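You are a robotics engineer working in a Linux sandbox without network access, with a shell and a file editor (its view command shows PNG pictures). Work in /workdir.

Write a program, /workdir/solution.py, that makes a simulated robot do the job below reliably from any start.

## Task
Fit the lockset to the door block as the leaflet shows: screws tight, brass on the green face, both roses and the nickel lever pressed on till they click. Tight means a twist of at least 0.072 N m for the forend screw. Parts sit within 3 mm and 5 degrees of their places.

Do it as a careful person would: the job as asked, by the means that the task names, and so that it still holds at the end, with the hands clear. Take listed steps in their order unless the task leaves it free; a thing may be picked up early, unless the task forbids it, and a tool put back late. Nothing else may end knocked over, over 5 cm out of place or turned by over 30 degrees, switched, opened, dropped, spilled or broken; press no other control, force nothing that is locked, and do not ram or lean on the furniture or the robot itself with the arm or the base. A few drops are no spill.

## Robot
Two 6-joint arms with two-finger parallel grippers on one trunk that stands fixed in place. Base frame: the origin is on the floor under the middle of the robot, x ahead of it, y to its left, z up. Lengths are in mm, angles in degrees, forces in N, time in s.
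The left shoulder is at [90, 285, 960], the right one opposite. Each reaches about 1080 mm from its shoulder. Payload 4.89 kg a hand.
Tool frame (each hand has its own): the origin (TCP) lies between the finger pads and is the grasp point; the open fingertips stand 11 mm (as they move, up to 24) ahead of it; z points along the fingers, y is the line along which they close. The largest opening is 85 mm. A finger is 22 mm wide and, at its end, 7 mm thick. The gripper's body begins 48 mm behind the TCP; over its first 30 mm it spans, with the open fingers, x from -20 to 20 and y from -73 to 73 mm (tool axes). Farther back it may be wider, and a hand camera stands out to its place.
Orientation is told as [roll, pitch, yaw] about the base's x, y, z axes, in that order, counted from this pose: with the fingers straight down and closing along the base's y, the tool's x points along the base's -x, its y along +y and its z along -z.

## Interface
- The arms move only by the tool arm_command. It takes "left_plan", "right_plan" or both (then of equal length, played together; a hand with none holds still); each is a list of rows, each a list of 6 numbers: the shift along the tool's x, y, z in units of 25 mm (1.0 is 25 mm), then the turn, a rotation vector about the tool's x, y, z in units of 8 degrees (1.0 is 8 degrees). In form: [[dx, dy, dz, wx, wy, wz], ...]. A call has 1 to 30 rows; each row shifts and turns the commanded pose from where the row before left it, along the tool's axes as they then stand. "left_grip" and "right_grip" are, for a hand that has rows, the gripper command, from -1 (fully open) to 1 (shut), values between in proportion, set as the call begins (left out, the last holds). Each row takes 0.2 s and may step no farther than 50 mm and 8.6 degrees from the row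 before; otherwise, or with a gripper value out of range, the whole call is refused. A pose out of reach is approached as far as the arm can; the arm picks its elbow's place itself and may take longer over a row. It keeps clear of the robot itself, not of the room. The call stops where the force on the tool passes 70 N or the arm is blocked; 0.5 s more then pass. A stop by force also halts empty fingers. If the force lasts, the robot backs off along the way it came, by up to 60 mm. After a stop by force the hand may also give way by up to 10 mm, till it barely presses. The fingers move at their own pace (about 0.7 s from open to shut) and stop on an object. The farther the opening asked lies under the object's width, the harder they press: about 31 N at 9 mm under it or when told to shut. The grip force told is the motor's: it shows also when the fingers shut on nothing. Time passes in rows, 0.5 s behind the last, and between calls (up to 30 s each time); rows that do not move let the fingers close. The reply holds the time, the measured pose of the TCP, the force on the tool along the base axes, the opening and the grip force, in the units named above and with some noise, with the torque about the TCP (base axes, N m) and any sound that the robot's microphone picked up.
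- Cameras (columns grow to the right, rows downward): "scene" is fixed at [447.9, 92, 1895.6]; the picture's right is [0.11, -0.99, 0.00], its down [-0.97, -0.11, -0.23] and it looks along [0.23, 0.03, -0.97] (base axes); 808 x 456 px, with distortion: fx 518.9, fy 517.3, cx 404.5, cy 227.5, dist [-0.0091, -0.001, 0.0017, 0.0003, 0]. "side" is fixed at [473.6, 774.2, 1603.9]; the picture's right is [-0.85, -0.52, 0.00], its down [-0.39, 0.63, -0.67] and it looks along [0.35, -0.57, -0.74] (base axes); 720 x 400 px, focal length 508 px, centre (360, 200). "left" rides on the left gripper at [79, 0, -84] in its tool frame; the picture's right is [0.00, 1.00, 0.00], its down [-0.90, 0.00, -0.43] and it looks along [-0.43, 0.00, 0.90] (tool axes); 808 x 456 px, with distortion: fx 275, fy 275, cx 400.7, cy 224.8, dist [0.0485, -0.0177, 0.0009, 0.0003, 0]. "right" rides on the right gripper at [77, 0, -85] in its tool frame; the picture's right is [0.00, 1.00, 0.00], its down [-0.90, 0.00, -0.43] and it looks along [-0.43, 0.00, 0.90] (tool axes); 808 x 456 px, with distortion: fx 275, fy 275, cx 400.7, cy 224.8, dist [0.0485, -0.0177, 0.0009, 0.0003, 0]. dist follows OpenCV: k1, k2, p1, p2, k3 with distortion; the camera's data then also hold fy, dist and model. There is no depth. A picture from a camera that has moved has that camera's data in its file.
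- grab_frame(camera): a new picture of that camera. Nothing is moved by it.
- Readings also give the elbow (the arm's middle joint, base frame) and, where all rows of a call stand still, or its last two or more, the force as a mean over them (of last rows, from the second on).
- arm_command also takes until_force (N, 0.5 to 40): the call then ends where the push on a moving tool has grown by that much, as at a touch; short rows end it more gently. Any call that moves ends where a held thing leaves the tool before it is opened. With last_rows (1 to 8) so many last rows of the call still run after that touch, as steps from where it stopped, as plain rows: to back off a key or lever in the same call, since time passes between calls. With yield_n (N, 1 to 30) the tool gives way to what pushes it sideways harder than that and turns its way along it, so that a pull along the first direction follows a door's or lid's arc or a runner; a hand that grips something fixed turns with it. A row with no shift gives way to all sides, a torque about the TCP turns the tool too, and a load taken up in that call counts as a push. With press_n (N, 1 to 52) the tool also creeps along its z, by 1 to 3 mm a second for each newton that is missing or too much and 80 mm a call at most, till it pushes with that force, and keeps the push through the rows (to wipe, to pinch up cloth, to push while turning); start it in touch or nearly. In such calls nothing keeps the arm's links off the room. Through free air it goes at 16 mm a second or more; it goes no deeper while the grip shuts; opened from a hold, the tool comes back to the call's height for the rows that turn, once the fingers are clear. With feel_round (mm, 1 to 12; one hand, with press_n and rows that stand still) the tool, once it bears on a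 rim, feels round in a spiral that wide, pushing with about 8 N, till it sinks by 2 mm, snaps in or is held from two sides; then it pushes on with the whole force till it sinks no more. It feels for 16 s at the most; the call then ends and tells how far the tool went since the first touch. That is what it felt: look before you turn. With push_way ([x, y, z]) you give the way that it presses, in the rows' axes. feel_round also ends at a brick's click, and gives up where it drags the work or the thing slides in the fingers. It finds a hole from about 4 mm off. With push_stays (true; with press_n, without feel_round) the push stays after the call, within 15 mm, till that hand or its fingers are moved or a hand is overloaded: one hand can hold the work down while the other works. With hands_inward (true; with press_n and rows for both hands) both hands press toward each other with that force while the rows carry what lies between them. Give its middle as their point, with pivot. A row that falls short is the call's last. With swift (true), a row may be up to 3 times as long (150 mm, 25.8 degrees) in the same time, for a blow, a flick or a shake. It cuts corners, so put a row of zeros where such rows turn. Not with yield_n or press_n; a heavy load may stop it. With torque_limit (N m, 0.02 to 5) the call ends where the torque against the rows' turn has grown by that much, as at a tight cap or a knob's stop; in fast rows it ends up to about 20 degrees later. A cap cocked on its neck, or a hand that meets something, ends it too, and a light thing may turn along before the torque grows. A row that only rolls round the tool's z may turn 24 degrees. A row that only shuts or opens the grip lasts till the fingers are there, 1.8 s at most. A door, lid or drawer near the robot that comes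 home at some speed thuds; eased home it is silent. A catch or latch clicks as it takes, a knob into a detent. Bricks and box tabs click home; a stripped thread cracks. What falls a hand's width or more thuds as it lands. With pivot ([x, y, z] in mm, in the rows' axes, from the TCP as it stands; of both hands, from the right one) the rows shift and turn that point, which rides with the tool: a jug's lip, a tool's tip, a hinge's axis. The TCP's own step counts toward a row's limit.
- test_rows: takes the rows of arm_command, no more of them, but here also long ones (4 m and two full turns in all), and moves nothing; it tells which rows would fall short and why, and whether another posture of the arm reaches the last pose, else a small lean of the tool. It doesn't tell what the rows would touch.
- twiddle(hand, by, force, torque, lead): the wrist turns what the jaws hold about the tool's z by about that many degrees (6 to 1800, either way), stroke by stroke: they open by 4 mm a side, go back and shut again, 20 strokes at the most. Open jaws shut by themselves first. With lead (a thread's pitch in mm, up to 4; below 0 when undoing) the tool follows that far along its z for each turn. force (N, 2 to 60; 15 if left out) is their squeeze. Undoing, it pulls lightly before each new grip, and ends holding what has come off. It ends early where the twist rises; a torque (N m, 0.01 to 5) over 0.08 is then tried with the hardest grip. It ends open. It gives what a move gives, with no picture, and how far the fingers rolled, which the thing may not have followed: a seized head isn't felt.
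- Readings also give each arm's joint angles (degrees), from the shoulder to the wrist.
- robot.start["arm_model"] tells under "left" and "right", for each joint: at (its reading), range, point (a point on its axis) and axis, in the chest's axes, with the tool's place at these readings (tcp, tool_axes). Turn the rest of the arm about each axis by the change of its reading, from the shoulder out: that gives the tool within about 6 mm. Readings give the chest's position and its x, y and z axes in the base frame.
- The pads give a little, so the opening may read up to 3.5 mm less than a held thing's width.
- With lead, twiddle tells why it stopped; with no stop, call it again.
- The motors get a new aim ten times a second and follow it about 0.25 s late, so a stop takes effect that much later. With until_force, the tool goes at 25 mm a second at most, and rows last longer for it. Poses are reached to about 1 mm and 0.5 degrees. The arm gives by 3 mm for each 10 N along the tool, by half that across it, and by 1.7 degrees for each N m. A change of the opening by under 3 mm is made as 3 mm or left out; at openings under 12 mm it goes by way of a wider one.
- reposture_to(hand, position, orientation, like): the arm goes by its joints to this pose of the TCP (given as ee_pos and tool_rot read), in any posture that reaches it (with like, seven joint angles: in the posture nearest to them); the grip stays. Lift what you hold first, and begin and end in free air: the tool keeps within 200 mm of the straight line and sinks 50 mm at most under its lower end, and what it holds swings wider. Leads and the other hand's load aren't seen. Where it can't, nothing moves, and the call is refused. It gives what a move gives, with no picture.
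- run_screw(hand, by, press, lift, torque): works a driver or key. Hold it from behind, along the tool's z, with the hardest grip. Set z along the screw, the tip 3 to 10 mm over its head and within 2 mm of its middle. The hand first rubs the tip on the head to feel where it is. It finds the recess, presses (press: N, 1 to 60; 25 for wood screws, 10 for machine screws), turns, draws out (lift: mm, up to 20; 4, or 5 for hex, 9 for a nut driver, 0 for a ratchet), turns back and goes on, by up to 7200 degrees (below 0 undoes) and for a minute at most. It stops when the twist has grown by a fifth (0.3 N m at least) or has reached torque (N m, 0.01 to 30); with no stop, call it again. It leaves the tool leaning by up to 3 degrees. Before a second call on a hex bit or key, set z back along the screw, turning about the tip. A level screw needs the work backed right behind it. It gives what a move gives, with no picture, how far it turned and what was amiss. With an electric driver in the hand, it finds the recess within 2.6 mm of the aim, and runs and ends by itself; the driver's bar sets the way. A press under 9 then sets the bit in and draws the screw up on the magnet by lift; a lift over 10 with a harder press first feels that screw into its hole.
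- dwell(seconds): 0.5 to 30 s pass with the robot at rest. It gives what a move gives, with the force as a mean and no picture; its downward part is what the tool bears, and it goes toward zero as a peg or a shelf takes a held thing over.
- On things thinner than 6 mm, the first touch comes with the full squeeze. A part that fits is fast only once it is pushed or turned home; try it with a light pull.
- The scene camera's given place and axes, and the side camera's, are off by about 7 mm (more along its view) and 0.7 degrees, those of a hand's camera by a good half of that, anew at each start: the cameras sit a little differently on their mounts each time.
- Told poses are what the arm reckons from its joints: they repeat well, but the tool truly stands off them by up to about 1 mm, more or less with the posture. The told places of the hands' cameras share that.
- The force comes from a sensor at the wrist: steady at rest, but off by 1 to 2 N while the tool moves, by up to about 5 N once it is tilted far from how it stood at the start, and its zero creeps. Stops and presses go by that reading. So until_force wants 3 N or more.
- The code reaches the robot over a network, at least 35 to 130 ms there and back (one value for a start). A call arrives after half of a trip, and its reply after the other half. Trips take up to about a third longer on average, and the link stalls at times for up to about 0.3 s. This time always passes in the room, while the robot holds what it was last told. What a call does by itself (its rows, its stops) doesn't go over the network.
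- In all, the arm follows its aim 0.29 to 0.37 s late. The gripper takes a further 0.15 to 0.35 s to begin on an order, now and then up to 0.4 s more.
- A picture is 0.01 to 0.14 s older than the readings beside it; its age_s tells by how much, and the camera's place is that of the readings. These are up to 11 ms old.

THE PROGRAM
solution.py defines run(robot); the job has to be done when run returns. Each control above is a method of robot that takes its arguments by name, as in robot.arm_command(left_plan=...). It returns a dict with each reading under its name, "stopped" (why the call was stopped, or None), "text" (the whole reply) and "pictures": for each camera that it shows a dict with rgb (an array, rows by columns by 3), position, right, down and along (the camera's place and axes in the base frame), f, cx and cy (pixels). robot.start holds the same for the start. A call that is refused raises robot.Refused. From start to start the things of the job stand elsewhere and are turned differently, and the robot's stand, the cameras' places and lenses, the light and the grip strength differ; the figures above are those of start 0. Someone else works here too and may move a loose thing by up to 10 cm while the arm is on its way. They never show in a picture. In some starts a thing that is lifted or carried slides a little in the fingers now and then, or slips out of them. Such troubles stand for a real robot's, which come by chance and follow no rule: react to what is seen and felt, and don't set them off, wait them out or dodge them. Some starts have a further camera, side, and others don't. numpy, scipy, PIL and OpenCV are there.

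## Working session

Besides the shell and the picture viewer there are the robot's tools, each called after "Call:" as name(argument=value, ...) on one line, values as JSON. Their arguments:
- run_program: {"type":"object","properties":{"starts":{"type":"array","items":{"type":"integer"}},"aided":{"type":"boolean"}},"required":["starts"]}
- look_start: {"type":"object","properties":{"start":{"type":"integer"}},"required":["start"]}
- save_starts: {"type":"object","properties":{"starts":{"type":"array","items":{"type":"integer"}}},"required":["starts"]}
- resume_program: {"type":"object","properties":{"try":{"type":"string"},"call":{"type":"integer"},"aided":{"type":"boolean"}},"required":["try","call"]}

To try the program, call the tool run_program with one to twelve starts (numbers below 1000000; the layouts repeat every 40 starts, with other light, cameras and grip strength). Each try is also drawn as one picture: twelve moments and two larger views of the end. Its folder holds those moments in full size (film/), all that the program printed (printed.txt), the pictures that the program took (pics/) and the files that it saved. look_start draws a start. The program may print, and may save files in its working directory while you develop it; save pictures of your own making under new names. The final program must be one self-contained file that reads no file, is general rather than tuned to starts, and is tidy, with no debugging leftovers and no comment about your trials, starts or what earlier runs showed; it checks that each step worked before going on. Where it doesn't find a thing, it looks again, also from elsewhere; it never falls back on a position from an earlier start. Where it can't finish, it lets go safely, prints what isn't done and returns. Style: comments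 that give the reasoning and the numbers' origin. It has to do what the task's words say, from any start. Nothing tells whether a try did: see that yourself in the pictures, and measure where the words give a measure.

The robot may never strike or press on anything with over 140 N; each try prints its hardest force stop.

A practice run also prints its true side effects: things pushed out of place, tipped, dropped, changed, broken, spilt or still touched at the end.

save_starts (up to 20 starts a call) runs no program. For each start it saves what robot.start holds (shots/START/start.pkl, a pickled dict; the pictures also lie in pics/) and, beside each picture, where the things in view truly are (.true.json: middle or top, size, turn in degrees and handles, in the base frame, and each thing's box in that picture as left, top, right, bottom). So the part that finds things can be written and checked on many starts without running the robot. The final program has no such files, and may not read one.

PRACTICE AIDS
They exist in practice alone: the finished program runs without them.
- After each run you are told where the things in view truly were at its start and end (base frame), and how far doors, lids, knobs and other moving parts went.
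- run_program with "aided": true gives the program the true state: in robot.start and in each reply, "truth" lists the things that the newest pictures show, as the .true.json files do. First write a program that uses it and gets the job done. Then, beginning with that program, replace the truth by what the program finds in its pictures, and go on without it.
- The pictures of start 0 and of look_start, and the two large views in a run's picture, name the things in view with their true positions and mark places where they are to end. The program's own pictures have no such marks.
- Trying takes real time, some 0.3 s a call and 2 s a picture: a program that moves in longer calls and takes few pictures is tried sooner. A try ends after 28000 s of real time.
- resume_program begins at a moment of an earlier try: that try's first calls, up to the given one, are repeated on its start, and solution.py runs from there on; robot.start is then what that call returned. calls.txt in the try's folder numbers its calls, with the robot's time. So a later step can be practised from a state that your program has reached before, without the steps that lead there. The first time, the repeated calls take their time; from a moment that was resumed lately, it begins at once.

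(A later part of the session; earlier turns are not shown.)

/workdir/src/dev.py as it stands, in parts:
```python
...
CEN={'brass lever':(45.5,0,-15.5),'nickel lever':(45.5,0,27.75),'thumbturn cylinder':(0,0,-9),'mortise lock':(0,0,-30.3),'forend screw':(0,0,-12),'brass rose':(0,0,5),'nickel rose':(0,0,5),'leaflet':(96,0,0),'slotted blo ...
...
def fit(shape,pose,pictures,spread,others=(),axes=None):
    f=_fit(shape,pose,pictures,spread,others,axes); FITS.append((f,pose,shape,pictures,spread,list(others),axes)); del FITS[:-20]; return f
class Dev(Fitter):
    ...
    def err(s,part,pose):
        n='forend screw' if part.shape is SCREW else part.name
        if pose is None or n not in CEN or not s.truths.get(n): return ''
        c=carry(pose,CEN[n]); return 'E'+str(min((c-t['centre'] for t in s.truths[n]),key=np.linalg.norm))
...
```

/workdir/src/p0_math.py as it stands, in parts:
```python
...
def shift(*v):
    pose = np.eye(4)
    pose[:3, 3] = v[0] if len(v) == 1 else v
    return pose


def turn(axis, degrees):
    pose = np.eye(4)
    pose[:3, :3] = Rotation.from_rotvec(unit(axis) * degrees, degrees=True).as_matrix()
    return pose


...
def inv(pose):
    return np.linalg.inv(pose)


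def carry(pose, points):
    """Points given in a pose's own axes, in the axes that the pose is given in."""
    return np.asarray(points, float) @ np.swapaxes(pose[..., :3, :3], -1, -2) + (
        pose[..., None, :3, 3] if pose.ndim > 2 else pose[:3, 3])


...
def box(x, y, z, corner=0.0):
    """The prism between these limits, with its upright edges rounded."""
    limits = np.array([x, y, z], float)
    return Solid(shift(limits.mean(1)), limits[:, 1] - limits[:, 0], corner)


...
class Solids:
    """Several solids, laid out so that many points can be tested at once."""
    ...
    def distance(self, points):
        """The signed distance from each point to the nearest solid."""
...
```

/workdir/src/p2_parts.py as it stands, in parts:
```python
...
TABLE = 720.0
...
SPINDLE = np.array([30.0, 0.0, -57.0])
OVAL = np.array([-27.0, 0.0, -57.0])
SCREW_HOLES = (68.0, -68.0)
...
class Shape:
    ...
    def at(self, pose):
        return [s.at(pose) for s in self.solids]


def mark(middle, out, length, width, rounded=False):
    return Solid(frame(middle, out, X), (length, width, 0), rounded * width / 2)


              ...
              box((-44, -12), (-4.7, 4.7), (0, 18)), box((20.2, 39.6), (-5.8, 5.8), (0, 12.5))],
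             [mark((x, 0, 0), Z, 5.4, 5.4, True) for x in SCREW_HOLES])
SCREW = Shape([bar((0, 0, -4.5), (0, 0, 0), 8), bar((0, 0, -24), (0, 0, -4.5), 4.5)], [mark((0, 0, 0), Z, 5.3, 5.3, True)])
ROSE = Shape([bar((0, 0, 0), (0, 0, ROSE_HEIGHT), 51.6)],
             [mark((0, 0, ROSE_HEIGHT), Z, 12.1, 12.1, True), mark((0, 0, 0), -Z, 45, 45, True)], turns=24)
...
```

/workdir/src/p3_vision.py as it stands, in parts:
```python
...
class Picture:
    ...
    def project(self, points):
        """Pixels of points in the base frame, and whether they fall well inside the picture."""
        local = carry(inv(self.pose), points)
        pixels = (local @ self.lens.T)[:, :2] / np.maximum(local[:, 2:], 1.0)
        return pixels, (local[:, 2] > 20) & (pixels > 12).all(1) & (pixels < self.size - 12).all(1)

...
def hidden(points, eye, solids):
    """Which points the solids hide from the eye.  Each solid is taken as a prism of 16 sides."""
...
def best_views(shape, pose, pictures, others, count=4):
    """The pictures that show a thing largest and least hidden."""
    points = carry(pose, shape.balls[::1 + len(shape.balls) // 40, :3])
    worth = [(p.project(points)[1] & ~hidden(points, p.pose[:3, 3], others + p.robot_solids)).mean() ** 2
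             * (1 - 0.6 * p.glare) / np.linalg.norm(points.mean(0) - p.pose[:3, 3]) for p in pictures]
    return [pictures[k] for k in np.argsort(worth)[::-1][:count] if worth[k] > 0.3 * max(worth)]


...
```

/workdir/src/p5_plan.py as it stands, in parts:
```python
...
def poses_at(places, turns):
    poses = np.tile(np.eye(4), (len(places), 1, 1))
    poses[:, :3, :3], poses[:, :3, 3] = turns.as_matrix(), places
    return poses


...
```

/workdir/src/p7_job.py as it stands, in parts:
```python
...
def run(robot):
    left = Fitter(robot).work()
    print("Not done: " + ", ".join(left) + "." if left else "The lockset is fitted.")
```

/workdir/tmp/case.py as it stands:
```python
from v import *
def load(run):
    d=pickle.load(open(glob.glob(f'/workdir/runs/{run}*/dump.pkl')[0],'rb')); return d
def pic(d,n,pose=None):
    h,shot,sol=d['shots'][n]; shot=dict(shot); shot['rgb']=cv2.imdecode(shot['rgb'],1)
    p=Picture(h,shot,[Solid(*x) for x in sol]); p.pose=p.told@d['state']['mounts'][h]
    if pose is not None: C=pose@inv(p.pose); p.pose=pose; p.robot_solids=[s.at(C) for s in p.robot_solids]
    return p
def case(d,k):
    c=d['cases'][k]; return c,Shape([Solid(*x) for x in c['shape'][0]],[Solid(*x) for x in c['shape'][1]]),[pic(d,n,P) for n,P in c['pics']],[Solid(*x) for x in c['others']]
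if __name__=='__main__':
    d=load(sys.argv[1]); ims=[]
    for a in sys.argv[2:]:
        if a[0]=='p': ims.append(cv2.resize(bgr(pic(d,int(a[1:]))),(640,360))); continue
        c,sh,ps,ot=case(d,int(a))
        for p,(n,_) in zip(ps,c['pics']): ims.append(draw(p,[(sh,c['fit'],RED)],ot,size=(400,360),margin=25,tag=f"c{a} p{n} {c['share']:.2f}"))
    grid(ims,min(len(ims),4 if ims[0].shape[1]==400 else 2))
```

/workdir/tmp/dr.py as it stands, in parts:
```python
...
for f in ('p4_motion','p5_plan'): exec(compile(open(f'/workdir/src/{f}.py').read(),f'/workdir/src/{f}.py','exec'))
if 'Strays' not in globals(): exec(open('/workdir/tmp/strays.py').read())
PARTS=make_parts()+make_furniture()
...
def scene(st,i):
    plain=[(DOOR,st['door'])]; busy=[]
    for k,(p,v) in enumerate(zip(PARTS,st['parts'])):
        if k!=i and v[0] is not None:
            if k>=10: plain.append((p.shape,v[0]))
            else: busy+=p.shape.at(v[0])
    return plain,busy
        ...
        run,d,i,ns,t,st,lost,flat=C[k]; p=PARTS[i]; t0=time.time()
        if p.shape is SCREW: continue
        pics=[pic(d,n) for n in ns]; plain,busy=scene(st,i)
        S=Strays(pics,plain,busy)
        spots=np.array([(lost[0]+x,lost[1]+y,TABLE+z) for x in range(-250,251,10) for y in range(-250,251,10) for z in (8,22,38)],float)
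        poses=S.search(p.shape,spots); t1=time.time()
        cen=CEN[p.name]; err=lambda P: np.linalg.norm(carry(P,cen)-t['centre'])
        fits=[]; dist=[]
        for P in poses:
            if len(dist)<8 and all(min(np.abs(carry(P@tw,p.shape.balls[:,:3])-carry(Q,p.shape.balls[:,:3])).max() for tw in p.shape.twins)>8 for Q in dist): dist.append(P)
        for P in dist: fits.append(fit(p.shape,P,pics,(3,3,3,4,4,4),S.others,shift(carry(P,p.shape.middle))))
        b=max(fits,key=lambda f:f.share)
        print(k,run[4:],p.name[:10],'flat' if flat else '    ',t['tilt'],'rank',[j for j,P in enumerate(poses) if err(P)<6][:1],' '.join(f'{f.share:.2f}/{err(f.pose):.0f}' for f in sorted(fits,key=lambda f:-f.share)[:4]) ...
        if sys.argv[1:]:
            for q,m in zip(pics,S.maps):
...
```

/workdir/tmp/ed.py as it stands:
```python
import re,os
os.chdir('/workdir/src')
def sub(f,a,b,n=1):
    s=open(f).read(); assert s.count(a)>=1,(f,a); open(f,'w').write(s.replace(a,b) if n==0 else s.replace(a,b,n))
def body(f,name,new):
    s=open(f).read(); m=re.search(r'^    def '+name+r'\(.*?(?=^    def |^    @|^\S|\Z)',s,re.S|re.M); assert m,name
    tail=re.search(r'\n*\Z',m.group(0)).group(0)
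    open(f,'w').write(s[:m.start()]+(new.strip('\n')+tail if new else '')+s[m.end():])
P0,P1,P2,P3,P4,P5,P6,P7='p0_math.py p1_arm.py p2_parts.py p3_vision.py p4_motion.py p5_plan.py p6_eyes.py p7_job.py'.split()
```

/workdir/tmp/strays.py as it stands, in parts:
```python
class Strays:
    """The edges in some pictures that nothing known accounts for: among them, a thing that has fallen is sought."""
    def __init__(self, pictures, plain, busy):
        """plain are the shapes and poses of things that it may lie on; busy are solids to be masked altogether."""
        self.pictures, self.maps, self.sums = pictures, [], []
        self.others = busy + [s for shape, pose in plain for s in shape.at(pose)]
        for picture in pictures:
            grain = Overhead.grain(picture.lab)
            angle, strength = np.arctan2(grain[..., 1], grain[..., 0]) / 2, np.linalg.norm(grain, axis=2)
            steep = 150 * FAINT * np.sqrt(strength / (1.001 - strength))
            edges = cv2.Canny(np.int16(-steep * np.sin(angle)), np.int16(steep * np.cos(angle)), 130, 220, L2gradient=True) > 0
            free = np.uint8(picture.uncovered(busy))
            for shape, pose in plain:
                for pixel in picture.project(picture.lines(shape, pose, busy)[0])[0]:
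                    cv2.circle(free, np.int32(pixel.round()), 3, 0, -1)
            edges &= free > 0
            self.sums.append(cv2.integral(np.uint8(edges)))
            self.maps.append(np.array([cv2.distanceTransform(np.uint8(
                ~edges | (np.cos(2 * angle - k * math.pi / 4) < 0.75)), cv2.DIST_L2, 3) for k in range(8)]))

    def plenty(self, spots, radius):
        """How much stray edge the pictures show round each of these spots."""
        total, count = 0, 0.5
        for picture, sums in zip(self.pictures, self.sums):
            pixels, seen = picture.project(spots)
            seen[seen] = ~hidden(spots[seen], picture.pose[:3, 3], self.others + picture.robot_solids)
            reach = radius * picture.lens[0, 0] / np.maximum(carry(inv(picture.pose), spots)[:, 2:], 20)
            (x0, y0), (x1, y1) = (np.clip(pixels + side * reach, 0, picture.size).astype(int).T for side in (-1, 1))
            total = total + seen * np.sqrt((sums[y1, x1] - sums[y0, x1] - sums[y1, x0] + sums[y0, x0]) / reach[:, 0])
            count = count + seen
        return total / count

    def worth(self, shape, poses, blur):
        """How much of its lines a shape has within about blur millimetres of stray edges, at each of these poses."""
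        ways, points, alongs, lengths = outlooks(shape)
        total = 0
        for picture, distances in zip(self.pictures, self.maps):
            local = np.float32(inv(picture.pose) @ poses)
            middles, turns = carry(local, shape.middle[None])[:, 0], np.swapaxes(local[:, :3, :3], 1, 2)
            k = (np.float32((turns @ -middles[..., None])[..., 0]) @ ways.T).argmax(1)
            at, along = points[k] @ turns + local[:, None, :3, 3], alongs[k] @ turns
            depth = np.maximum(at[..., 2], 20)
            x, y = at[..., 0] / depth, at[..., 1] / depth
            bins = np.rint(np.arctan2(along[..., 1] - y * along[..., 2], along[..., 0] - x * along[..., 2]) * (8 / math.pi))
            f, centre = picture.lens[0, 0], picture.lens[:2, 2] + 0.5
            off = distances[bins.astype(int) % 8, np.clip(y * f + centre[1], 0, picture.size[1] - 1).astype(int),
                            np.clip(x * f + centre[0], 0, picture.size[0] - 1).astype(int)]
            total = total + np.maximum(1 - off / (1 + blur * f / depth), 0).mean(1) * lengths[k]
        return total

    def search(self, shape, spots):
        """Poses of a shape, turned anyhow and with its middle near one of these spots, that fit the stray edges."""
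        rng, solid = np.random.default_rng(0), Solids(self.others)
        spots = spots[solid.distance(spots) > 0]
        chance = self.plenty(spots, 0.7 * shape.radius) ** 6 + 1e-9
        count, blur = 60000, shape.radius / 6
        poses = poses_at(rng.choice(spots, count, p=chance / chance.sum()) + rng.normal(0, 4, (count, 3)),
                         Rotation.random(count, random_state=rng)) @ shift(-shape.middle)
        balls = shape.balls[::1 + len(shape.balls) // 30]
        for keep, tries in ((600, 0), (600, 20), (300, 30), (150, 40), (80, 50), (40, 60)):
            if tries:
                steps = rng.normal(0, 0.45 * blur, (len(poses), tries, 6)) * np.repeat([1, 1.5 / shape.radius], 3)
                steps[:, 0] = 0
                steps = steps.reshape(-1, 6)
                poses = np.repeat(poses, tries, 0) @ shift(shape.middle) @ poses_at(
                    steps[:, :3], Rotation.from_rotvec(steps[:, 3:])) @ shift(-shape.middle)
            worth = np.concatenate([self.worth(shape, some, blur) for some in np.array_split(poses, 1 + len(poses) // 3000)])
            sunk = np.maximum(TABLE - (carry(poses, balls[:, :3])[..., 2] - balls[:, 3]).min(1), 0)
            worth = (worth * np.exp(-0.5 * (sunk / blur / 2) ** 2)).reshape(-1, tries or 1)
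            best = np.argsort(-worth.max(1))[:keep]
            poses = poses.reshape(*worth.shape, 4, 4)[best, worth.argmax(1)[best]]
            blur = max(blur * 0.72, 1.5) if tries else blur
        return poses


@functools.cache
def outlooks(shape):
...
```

View /workdir/tmp/a.png

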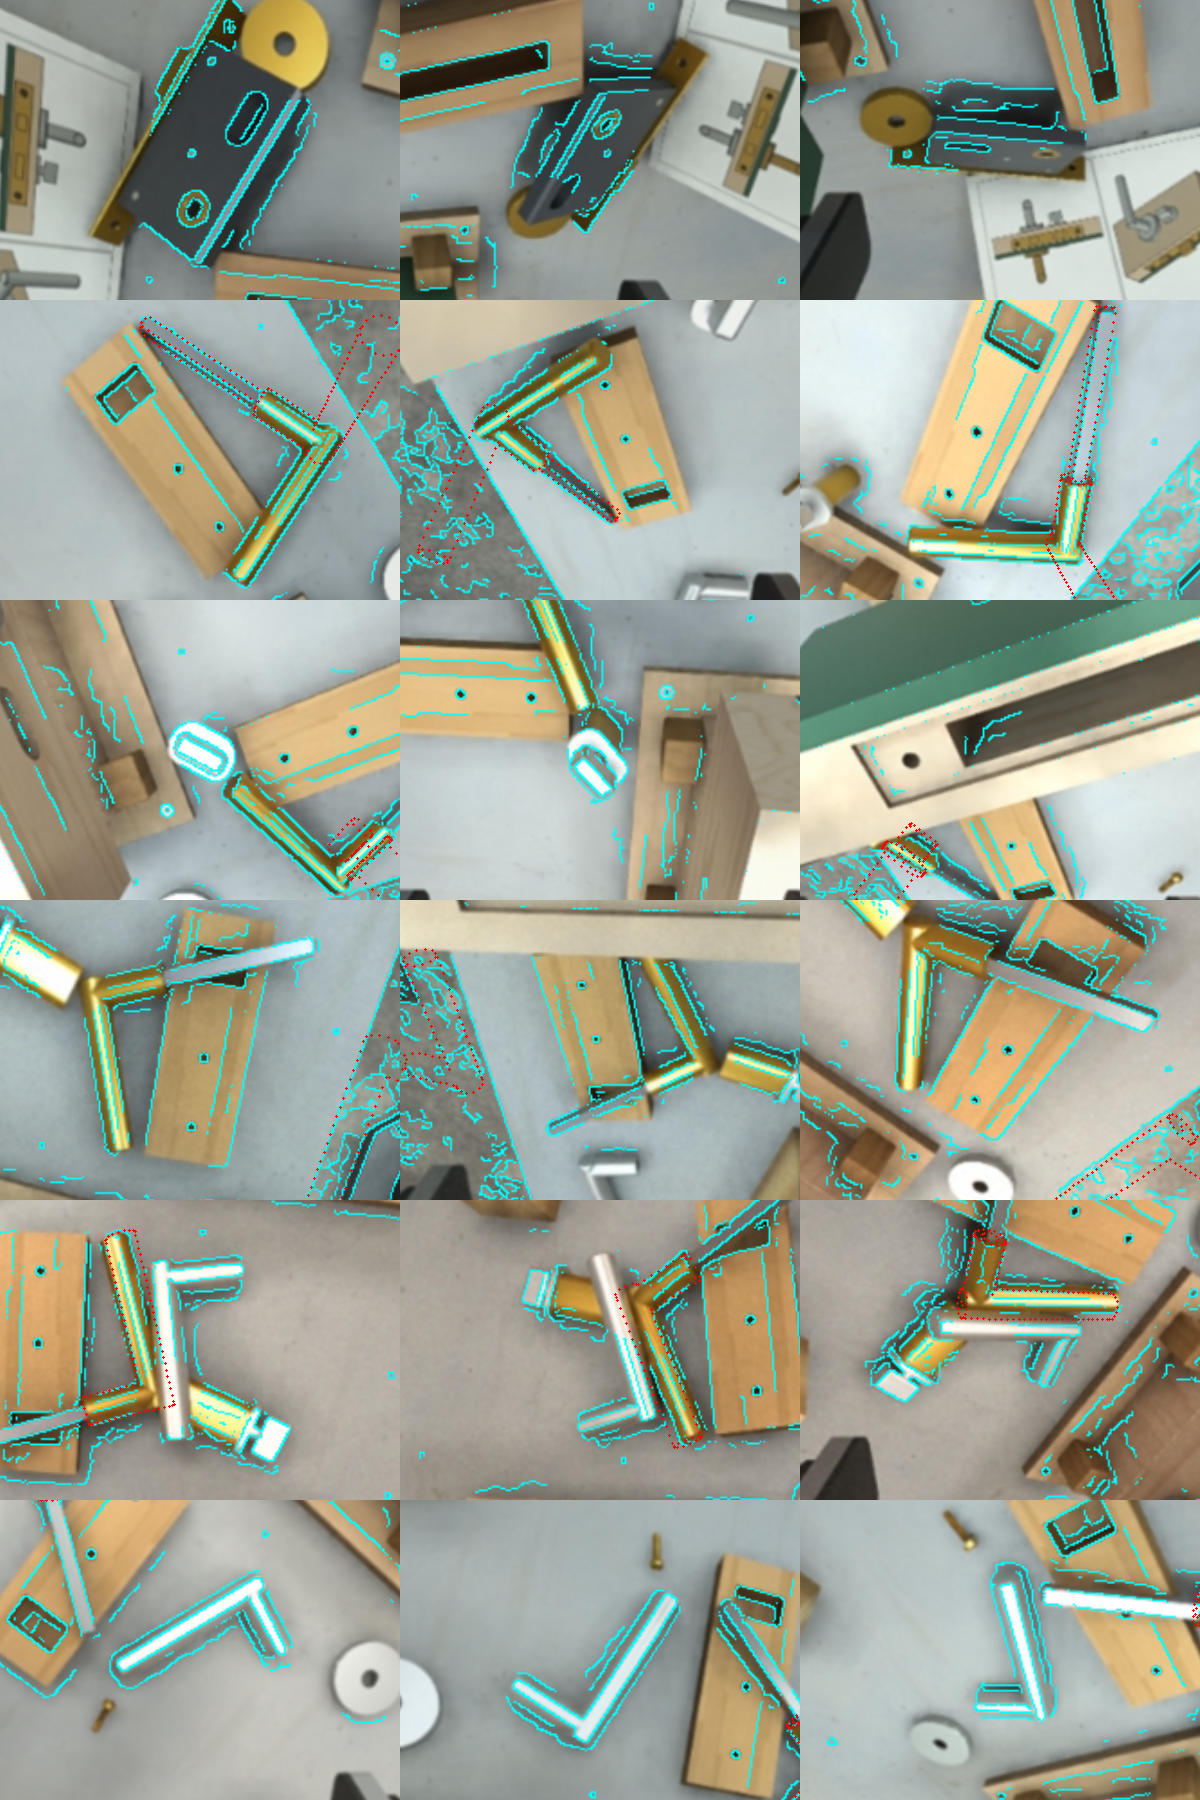

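```bash
cd /workdir; python - <<'E'
s=open('tmp/strays.py').read()
a=s.index('    def plenty'); b=s.index('    def worth'); c=s.index('    def search'); d=s.index('@functools.cache')
plenty='''    def heaps(self, spots, radius, count):
        """Those of these spots, well apart, round which the pictures show the most stray edge."""
        total, weights = 0, 0.1
        for picture, sums in zip(self.pictures, self.sums):
            pixels, seen = picture.project(spots)
            seen[seen] = ~hidden(spots[seen], picture.pose[:3, 3], self.others + picture.robot_solids)
            depth = np.maximum(carry(inv(picture.pose), spots)[:, 2], 20)
            reach = radius * picture.lens[0, 0] / depth
            (x0, y0), (x1, y1) = (np.clip(pixels + side * reach[:, None], 0, picture.size).astype(int).T for side in (-1, 1))
            weight = seen * np.minimum(300 / depth, 1) ** 2
            total = total + weight * np.sqrt((sums[y1, x1] - sums[y0, x1] - sums[y1, x0] + sums[y0, x0]) / reach)
            weights = weights + weight
        plenty, heaps = total / weights, []
        for _ in range(count):
            heaps.append(spots[plenty.argmax()])
            plenty[np.linalg.norm(spots - heaps[-1], axis=1) < 1.4 * radius] = 0
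        return heaps

'''
worth=s[b:c].replace('def worth(self, shape, poses, blur)','def worth(self, shape, poses, pictures, blur)').replace('''        for picture, distances in zip(self.pictures, self.maps):
            local =''','''        for picture in pictures:
            distances, local = self.maps[self.pictures.index(picture)],''')
search='''    def search(self, shape, spot):
        """The best fit of a shape that lies turned anyhow, with its middle near a spot.

        Poses are drawn by lot, and the best ones are varied ever less.  Once, they are also
        turned about the axes of their solids, in case only one of these lies right.
        """
        rng, balls = np.random.default_rng(0), shape.balls[::1 + len(shape.balls) // 30]
        count, blur, centred = 25000, shape.radius / 6, shift(-shape.middle)
        pictures = best_views(shape, shift(spot) @ centred, self.pictures, self.others, 3)
        poses = poses_at(spot + rng.normal(0, shape.radius, (count, 3)) * (0.3, 0.3, 0.15),
                         Rotation.random(count, random_state=rng))[:, None] @ centred
        flips = np.array([s.pose @ turn(X, over) @ turn(Z, roll) @ inv(s.pose)
                          for s in shape.solids for over in (0, 180) for roll in range(0, 360, 15)])
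        for keep in (300, 150, 40, 150, 60, 30, 15, 8):
            every = poses.reshape(-1, 4, 4)
            sunk = np.maximum(TABLE - (carry(every, balls[:, :3])[..., 2] - balls[:, 3]).min(1), 0)
            worth = (self.worth(shape, every, pictures, blur) * np.exp(-(sunk / blur) ** 2 / 8)).reshape(len(poses), -1)
            best = np.argsort(-worth.max(1))[:keep]
            poses = poses[best, worth.argmax(1)[best], None]
            if keep == 40:
                poses = (poses @ flips).reshape(-1, 1, 4, 4)
            else:
                blur = max(0.75 * blur, 1.5)
                steps = rng.normal(0, 0.55 * blur, (40, 6)) * np.repeat([1, 1.5 / shape.radius], 3) * (np.arange(40) > 0)[:, None]
                poses = poses @ inv(centred) @ poses_at(steps[:, :3], Rotation.from_rotvec(steps[:, 3:])) @ centred
        return max((fit(shape, pose, pictures, (2, 2, 2, 3, 3, 3), self.others, shift(carry(pose, shape.middle)))
                    for pose in poses[:6, 0]), key=lambda seen: seen.share * min(seen.count, 60))


'''
open('tmp/strays.py','w').write(s[:a]+plenty+worth+search+s[d:])
s=open('tmp/dr.py').read()
a=s.index("        if p.shape is SCREW: continue"); b=s.index("        if sys.argv[1:]:")
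s=s[:a]+'''        pics=[pic(d,n) for n in ns]; plain,busy=scene(st,i)
        S=Strays(pics,plain,busy+[box((-1000,-197),(-1500,1500),(-182,-180)).at(st['door'])])
        spots=np.array([(lost[0]+x,lost[1]+y,TABLE+z) for x in range(-250,251,8) for y in range(-250,251,8) for z in (5,16,24,48,185)],float)
        dd=Solids(S.others).distance(spots); spots=spots[(dd>1)&(np.minimum(dd,spots[:,2]-TABLE)<5+0.3*p.shape.radius)&(carry(inv(st['door']),spots)[:,0]>-195)]
        H=S.heaps(spots,0.7*p.shape.radius,6 if p.shape is SCREW else 4); t1=time.time()
        cen=CEN['forend screw' if p.shape is SCREW else p.name]; err=lambda P: np.linalg.norm(carry(P,cen)-t['centre'])
        fits=[S.search(p.shape,h) for h in H]
        b=max(fits,key=lambda f:f.share)
        print(k,run[4:],p.name[:10],'flat' if flat else '    ',t['tilt'],[int(np.linalg.norm(h-t['centre'])) for h in H],' '.join(f'{f.share:.2f}/{err(f.pose):.0f}' for f in sorted(fits,key=lambda f:-f.share)[:4]),f'{t1-t0:.1f}s {time.time()-t1:.1f}s',flush=True)
'''+s[b:]
open('tmp/dr.py','w').write(s)
E
cd tmp; python - <<'E'
from ed import *
sub(P2,'''[mark((x, 0, 0), Z, 5.4, 5.4, True) for x in SCREW_HOLES])''','''[mark((x, 0, 0), Z, 5.4, 5.4, True) for x in SCREW_HOLES]
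             + [mark(OVAL + 6.5 * out, out, 31.2, 18.1, True) for out in (Y, -Y)]
             + [mark(SPINDLE + 6.5 * out, out, 19, 19, True) for out in (Y, -Y)])''')
E
python dr.py
```

```text
0 start0 mortise lo      84 [18, 77, 246, 86] 0.80/1 0.78/1 0.78/1 0.24/249 0.9s 6.1s
1 start0 brass leve      79 [15, 246, 120, 178] 0.79/2 0.76/1 0.48/80 0.41/185 0.4s 4.6s
2 start0 nickel lev      90 [143, 16, 71, 133] 0.80/145 0.72/2 0.71/2 0.59/123 0.4s 4.0s
3 start0 thumbturn       0 [24, 80, 176, 159] 0.77/1 0.66/164 0.56/158 0.52/71 0.4s 2.2s
4 start0 nickel ros flat 0 [252, 62, 188, 222] 0.67/176 0.56/212 0.54/248 0.37/78 0.4s 1.9s
5 start0 brass rose      149 [158, 110, 115, 163] 0.52/160 0.49/139 0.45/95 0.36/107 0.4s 3.4s
6 start1 mortise lo      117 [29, 110, 70, 100] 0.74/3 0.74/3 0.39/132 0.35/125 0.5s 3.8s
7 start1 brass leve      92 [23, 108, 239, 129] 0.87/3 0.87/3 0.85/2 0.00/424 0.4s 2.3s
8 start1 nickel lev flat 90 [16, 317, 260, 172] 0.73/2 0.62/286 0.57/271 0.56/186 0.4s 1.8s
9 start1 thumbturn       0 [217, 115, 319, 71] 0.50/38 0.48/112 0.47/311 0.45/220 0.5s 2.0s
10 start1 nickel ros      23 [193, 196, 165, 137] 0.59/184 0.58/188 0.49/125 0.49/157 0.3s 1.9s
11 start1 brass rose      0 [153, 31, 38, 163] 0.91/2 0.45/158 0.44/167 0.39/59 0.3s 2.5s
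12 start1 far forend flat 83 [227, 250, 263, 212, 195, 209] 0.64/235 0.64/245 0.60/262 0.59/207 0.4s 1.5s
13 start10 mortise lo      84 [16, 89, 241, 95] 0.78/1 0.76/1 0.75/1 0.28/241 0.5s 3.6s
14 start10 brass leve      97 [322, 111, 25, 235] 0.83/1 0.80/1 0.37/176 0.32/227 0.4s 2.3s
15 start10 nickel lev      87 [52, 67, 29, 117] 0.69/2 0.69/2 0.61/2 0.54/77 0.4s 3.3s
16 start10 thumbturn       85 [77, 103, 9, 109] 0.61/2 0.48/106 0.44/87 0.44/77 0.3s 3.5s
17 start10 nickel ros      146 [19, 98, 202, 110] 0.79/1 0.50/88 0.45/195 0.42/106 0.4s 3.4s
18 start10 brass rose      0 [16, 17, 51, 35] 0.72/1 0.71/1 0.60/51 0.52/6 0.4s 2.8s
19 start10 far forend flat 83 [316, 254, 230, 321, 125, 154] 0.62/228 0.61/168 0.53/323 0.52/111 0.3s 2.8s
20 start10 near foren      103 [8, 18, 33, 202, 114, 201] 0.78/2 0.72/2 0.63/202 0.61/206 0.3s 3.4s
21 start19 mortise lo flat 87 [15, 87, 231, 191] 0.77/1 0.77/1 0.53/203 0.37/163 0.3s 2.3s
22 start2 mortise lo flat 87 [300, 100, 404, 403] 0.77/2 0.42/389 0.37/402 0.00/411 0.4s 3.0s
23 start2 brass leve      75 [78, 87, 58, 231] 0.81/3 0.80/3 0.80/2 0.51/46 0.4s 3.3s
24 start2 nickel lev      88 [41, 83, 50, 68] 0.75/58 0.74/58 0.68/102 0.60/54 0.5s 3.5s
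25 4 nickel ros      34 [51, 23, 35, 14] 0.84/1 0.83/1 0.83/1 0.40/63 0.4s 2.8s
26 3 mortise lo      50 [18, 100, 289, 80] 0.76/2 0.76/2 0.55/311 0.39/93 0.4s 3.2s
```

```bash
cd /workdir; grep -n -B12 -A3 "no proper hold" runs/043_start0/log.txt | cut -c1-220 | head -40; grep -n -B9 -A1 "no proper hold" runs/037_start2/log.txt | cut -c1-220 | head -14;  grep -n -B9 -A6 "no free way" runs/037_start2/log.txt | cut -c1-200 | head -30
```

```text
49-  96    246 > take thumbturn cylinder right G(w27 z[0.0, -0.64, -0.77] f1) [621.   72.5 766. ]
50-  99    257   cand ['0.48@[532. -46.]']
51-  99    257  refit drilled block c6 [pic30r] Fit([681.  -48.8 719.4] 0.00 n0) E[ 1.   1.1 -0.6]
52-  99    257   cand []
53-  99    257  refit far forend screw c7 [pic30r] Fit([ 748.3 -109.   724.4] 0.00 n0) E[1.2 1.3 0. ]
54-  99    257   cand ['0.68@[747. 232.]', '0.46@[742. 231.]']
55-  99    257  refit near forend screw c8 [pic30r] Fit([741.  228.4 725.1] 0.67 n33) E[4.  0.2 0.8]
56-  99    257  refit brass rose c9 [pic30r] Fit([663.2 219.6 720.6] 0.90 n104) E[2.2 0.6 0.6]
57-  99    257   cand ['0.41@[534.  59.]', '0.40@[507. -41.]', '0.39@[504.  18.]', '0.39@[520.  11.]']
58-  99    257  refit thumbturn cylinder c10 [pic30r] Fit([620.1  72.1 767.1] 0.66 n111) E[0.1 0.1 1.1]
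59- 102    263  grip right 0 = 29.6
60- 103    264  grip right 39 = 39.5
61: 104    265  ! take the right hand got no proper hold of the thumbturn cylinder
62- 112    282 cand ['0.42@[526.  89.]', '0.37@[559.  86.]', '0.37@[561. 136.]', '0.36@[530.  75.]']
63- 112    282 chain 21.1 r
64- 112    282 > take nickel rose right G(w52 z[0.57, 0.0, -0.82] f1) [882.5  13.3 720.2]
262- 332   1313     grip left 0 = 60.1
263- 334   1316    > put slotted block [892.6 228.9 718. ]
264- 335   1318     * l [838.2 232.6 759.3] F [-1.3, -0.6, -0.3] T -0.05 op 60.1 stopped in row 3 (left hand): TOUCH
265- 336   1319     grip left 72 = 72.4
266- 339   1325    refit slotted block c54 [pic56l] Fit([892.5 229.  718.4] 0.98 n106) E[-0.4  0.8 -1.6]
267- 339   1325  chain -0.9 lrl
268- 339   1325  > take brass lever left G(w18 z[0.0, 0.87, 0.5] f0) [659.4 382.6 727.9]
269- 341   1328   refit brass lever c55 [pic57l] Fit([659.4 384.9 728.2] 0.88 n333) E[-0.3  3.9 -0.9]
270- 343   1332   * l [661.  400.4 750.7] F [-0.7, -1.1, 0.2] T -0.11 op 30.4 stopped in row 8 (left hand): TOUCH
271: 344   1333   ! take the left hand got no proper hold of the brass lever
272: 344   1333  ! fit_part the left hand got no proper hold of the brass lever
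273- 344   1333 > fit_part brass lever
311- 393   1439  > clear_way nickel lever
312- 393   1439  chain 10.0 lr
313- 393   1439  > take nickel lever left G(w19 z[0.42, -0.91, 0.0] f0) [ 691.2 -241.5  728.7]
314- 395   1445    cand ['0.66@[ 661. -279.]', '0.59@[ 508. -335.]', '0.58@[ 559. -348.]', '0.48@[ 666. -307.]']
315- 395   1445   refit nickel lever c68 [pic72l] Fit([ 694.9 -239.7  727.7] 0.67 n86) E[ 3.1  1.8 -1. ]
316- 398   1450   grip left 0 = 19.2
317- 399   1452  chain 10.0 lr
318- 399   1452  > hand_over nickel lever right G(w19 z[1.0, 0.0, 0.0] f1) [754.7 270.4 826.5]
319- 402   1461   gauge c69 [pic73l] 0.83 n71 step [  7.3 -26.5   0.1  -1.2  -0.2  22.6] rel [  32.1  -34.3 -201.3  -94.5   21.6   58.7] E[-0.4  2.8  0.5]
320: 402   1461   ! hand_over there is no free way for the right hand
321: 402   1461  ! fit_part there is no free way for the right hand
322- 402   1461 > fit_part nickel lever
323- 402   1461  > clear_way nickel lever
324- 402   1461  chain 10.7 lr
325- 402   1461  > hand_over nickel lever right G(w19 z[0.77, 0.0, -0.64] f1) [715.8 290.1 800.5]
326- 404   1464   gauge c70 [pic74l] 0.79 n70 step [-0.3 -0.3 -0.6 -0.  -0.4 -0.2] rel [  42.4  -85.2 -241.5 -101.9   -3.9   86.9] E[-0.6  2.6  0.2]
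327- 408   1472   gauge c71 [pic75l pic76r] 0.78 n278 step [-2.2 -0.2  0.2 -0.3  0.6 -2.5] rel [  41.7  -86.  -239.5 -101.9   -6.1   84.7] E[-0.2 -0.3 -0.3]
```

```bash
cd /workdir; cat be.sh; wc -l src/*.py
```

```text
cd /workdir/src; cat p?_*.py $1 > ../solution.py
   102 src/dev.py
     1 src/e_0.py
    29 src/e_1.py
    17 src/e_10.py
    21 src/e_11.py
    12 src/e_1b.py
     7 src/e_2.py
    15 src/e_3.py
     7 src/e_4.py
    20 src/e_5.py
     7 src/e_6.py
    15 src/e_7.py
    17 src/e_8.py
     9 src/e_9.py
    46 src/e_d.py
    15 src/e_t.py
    58 src/e_x.py
   147 src/p0_math.py
   134 src/p1_arm.py
   223 src/p2_parts.py
   364 src/p3_vision.py
   187 src/p4_motion.py
   310 src/p5_plan.py
   265 src/p6_eyes.py
   421 src/p7_job.py
  2449 total
```

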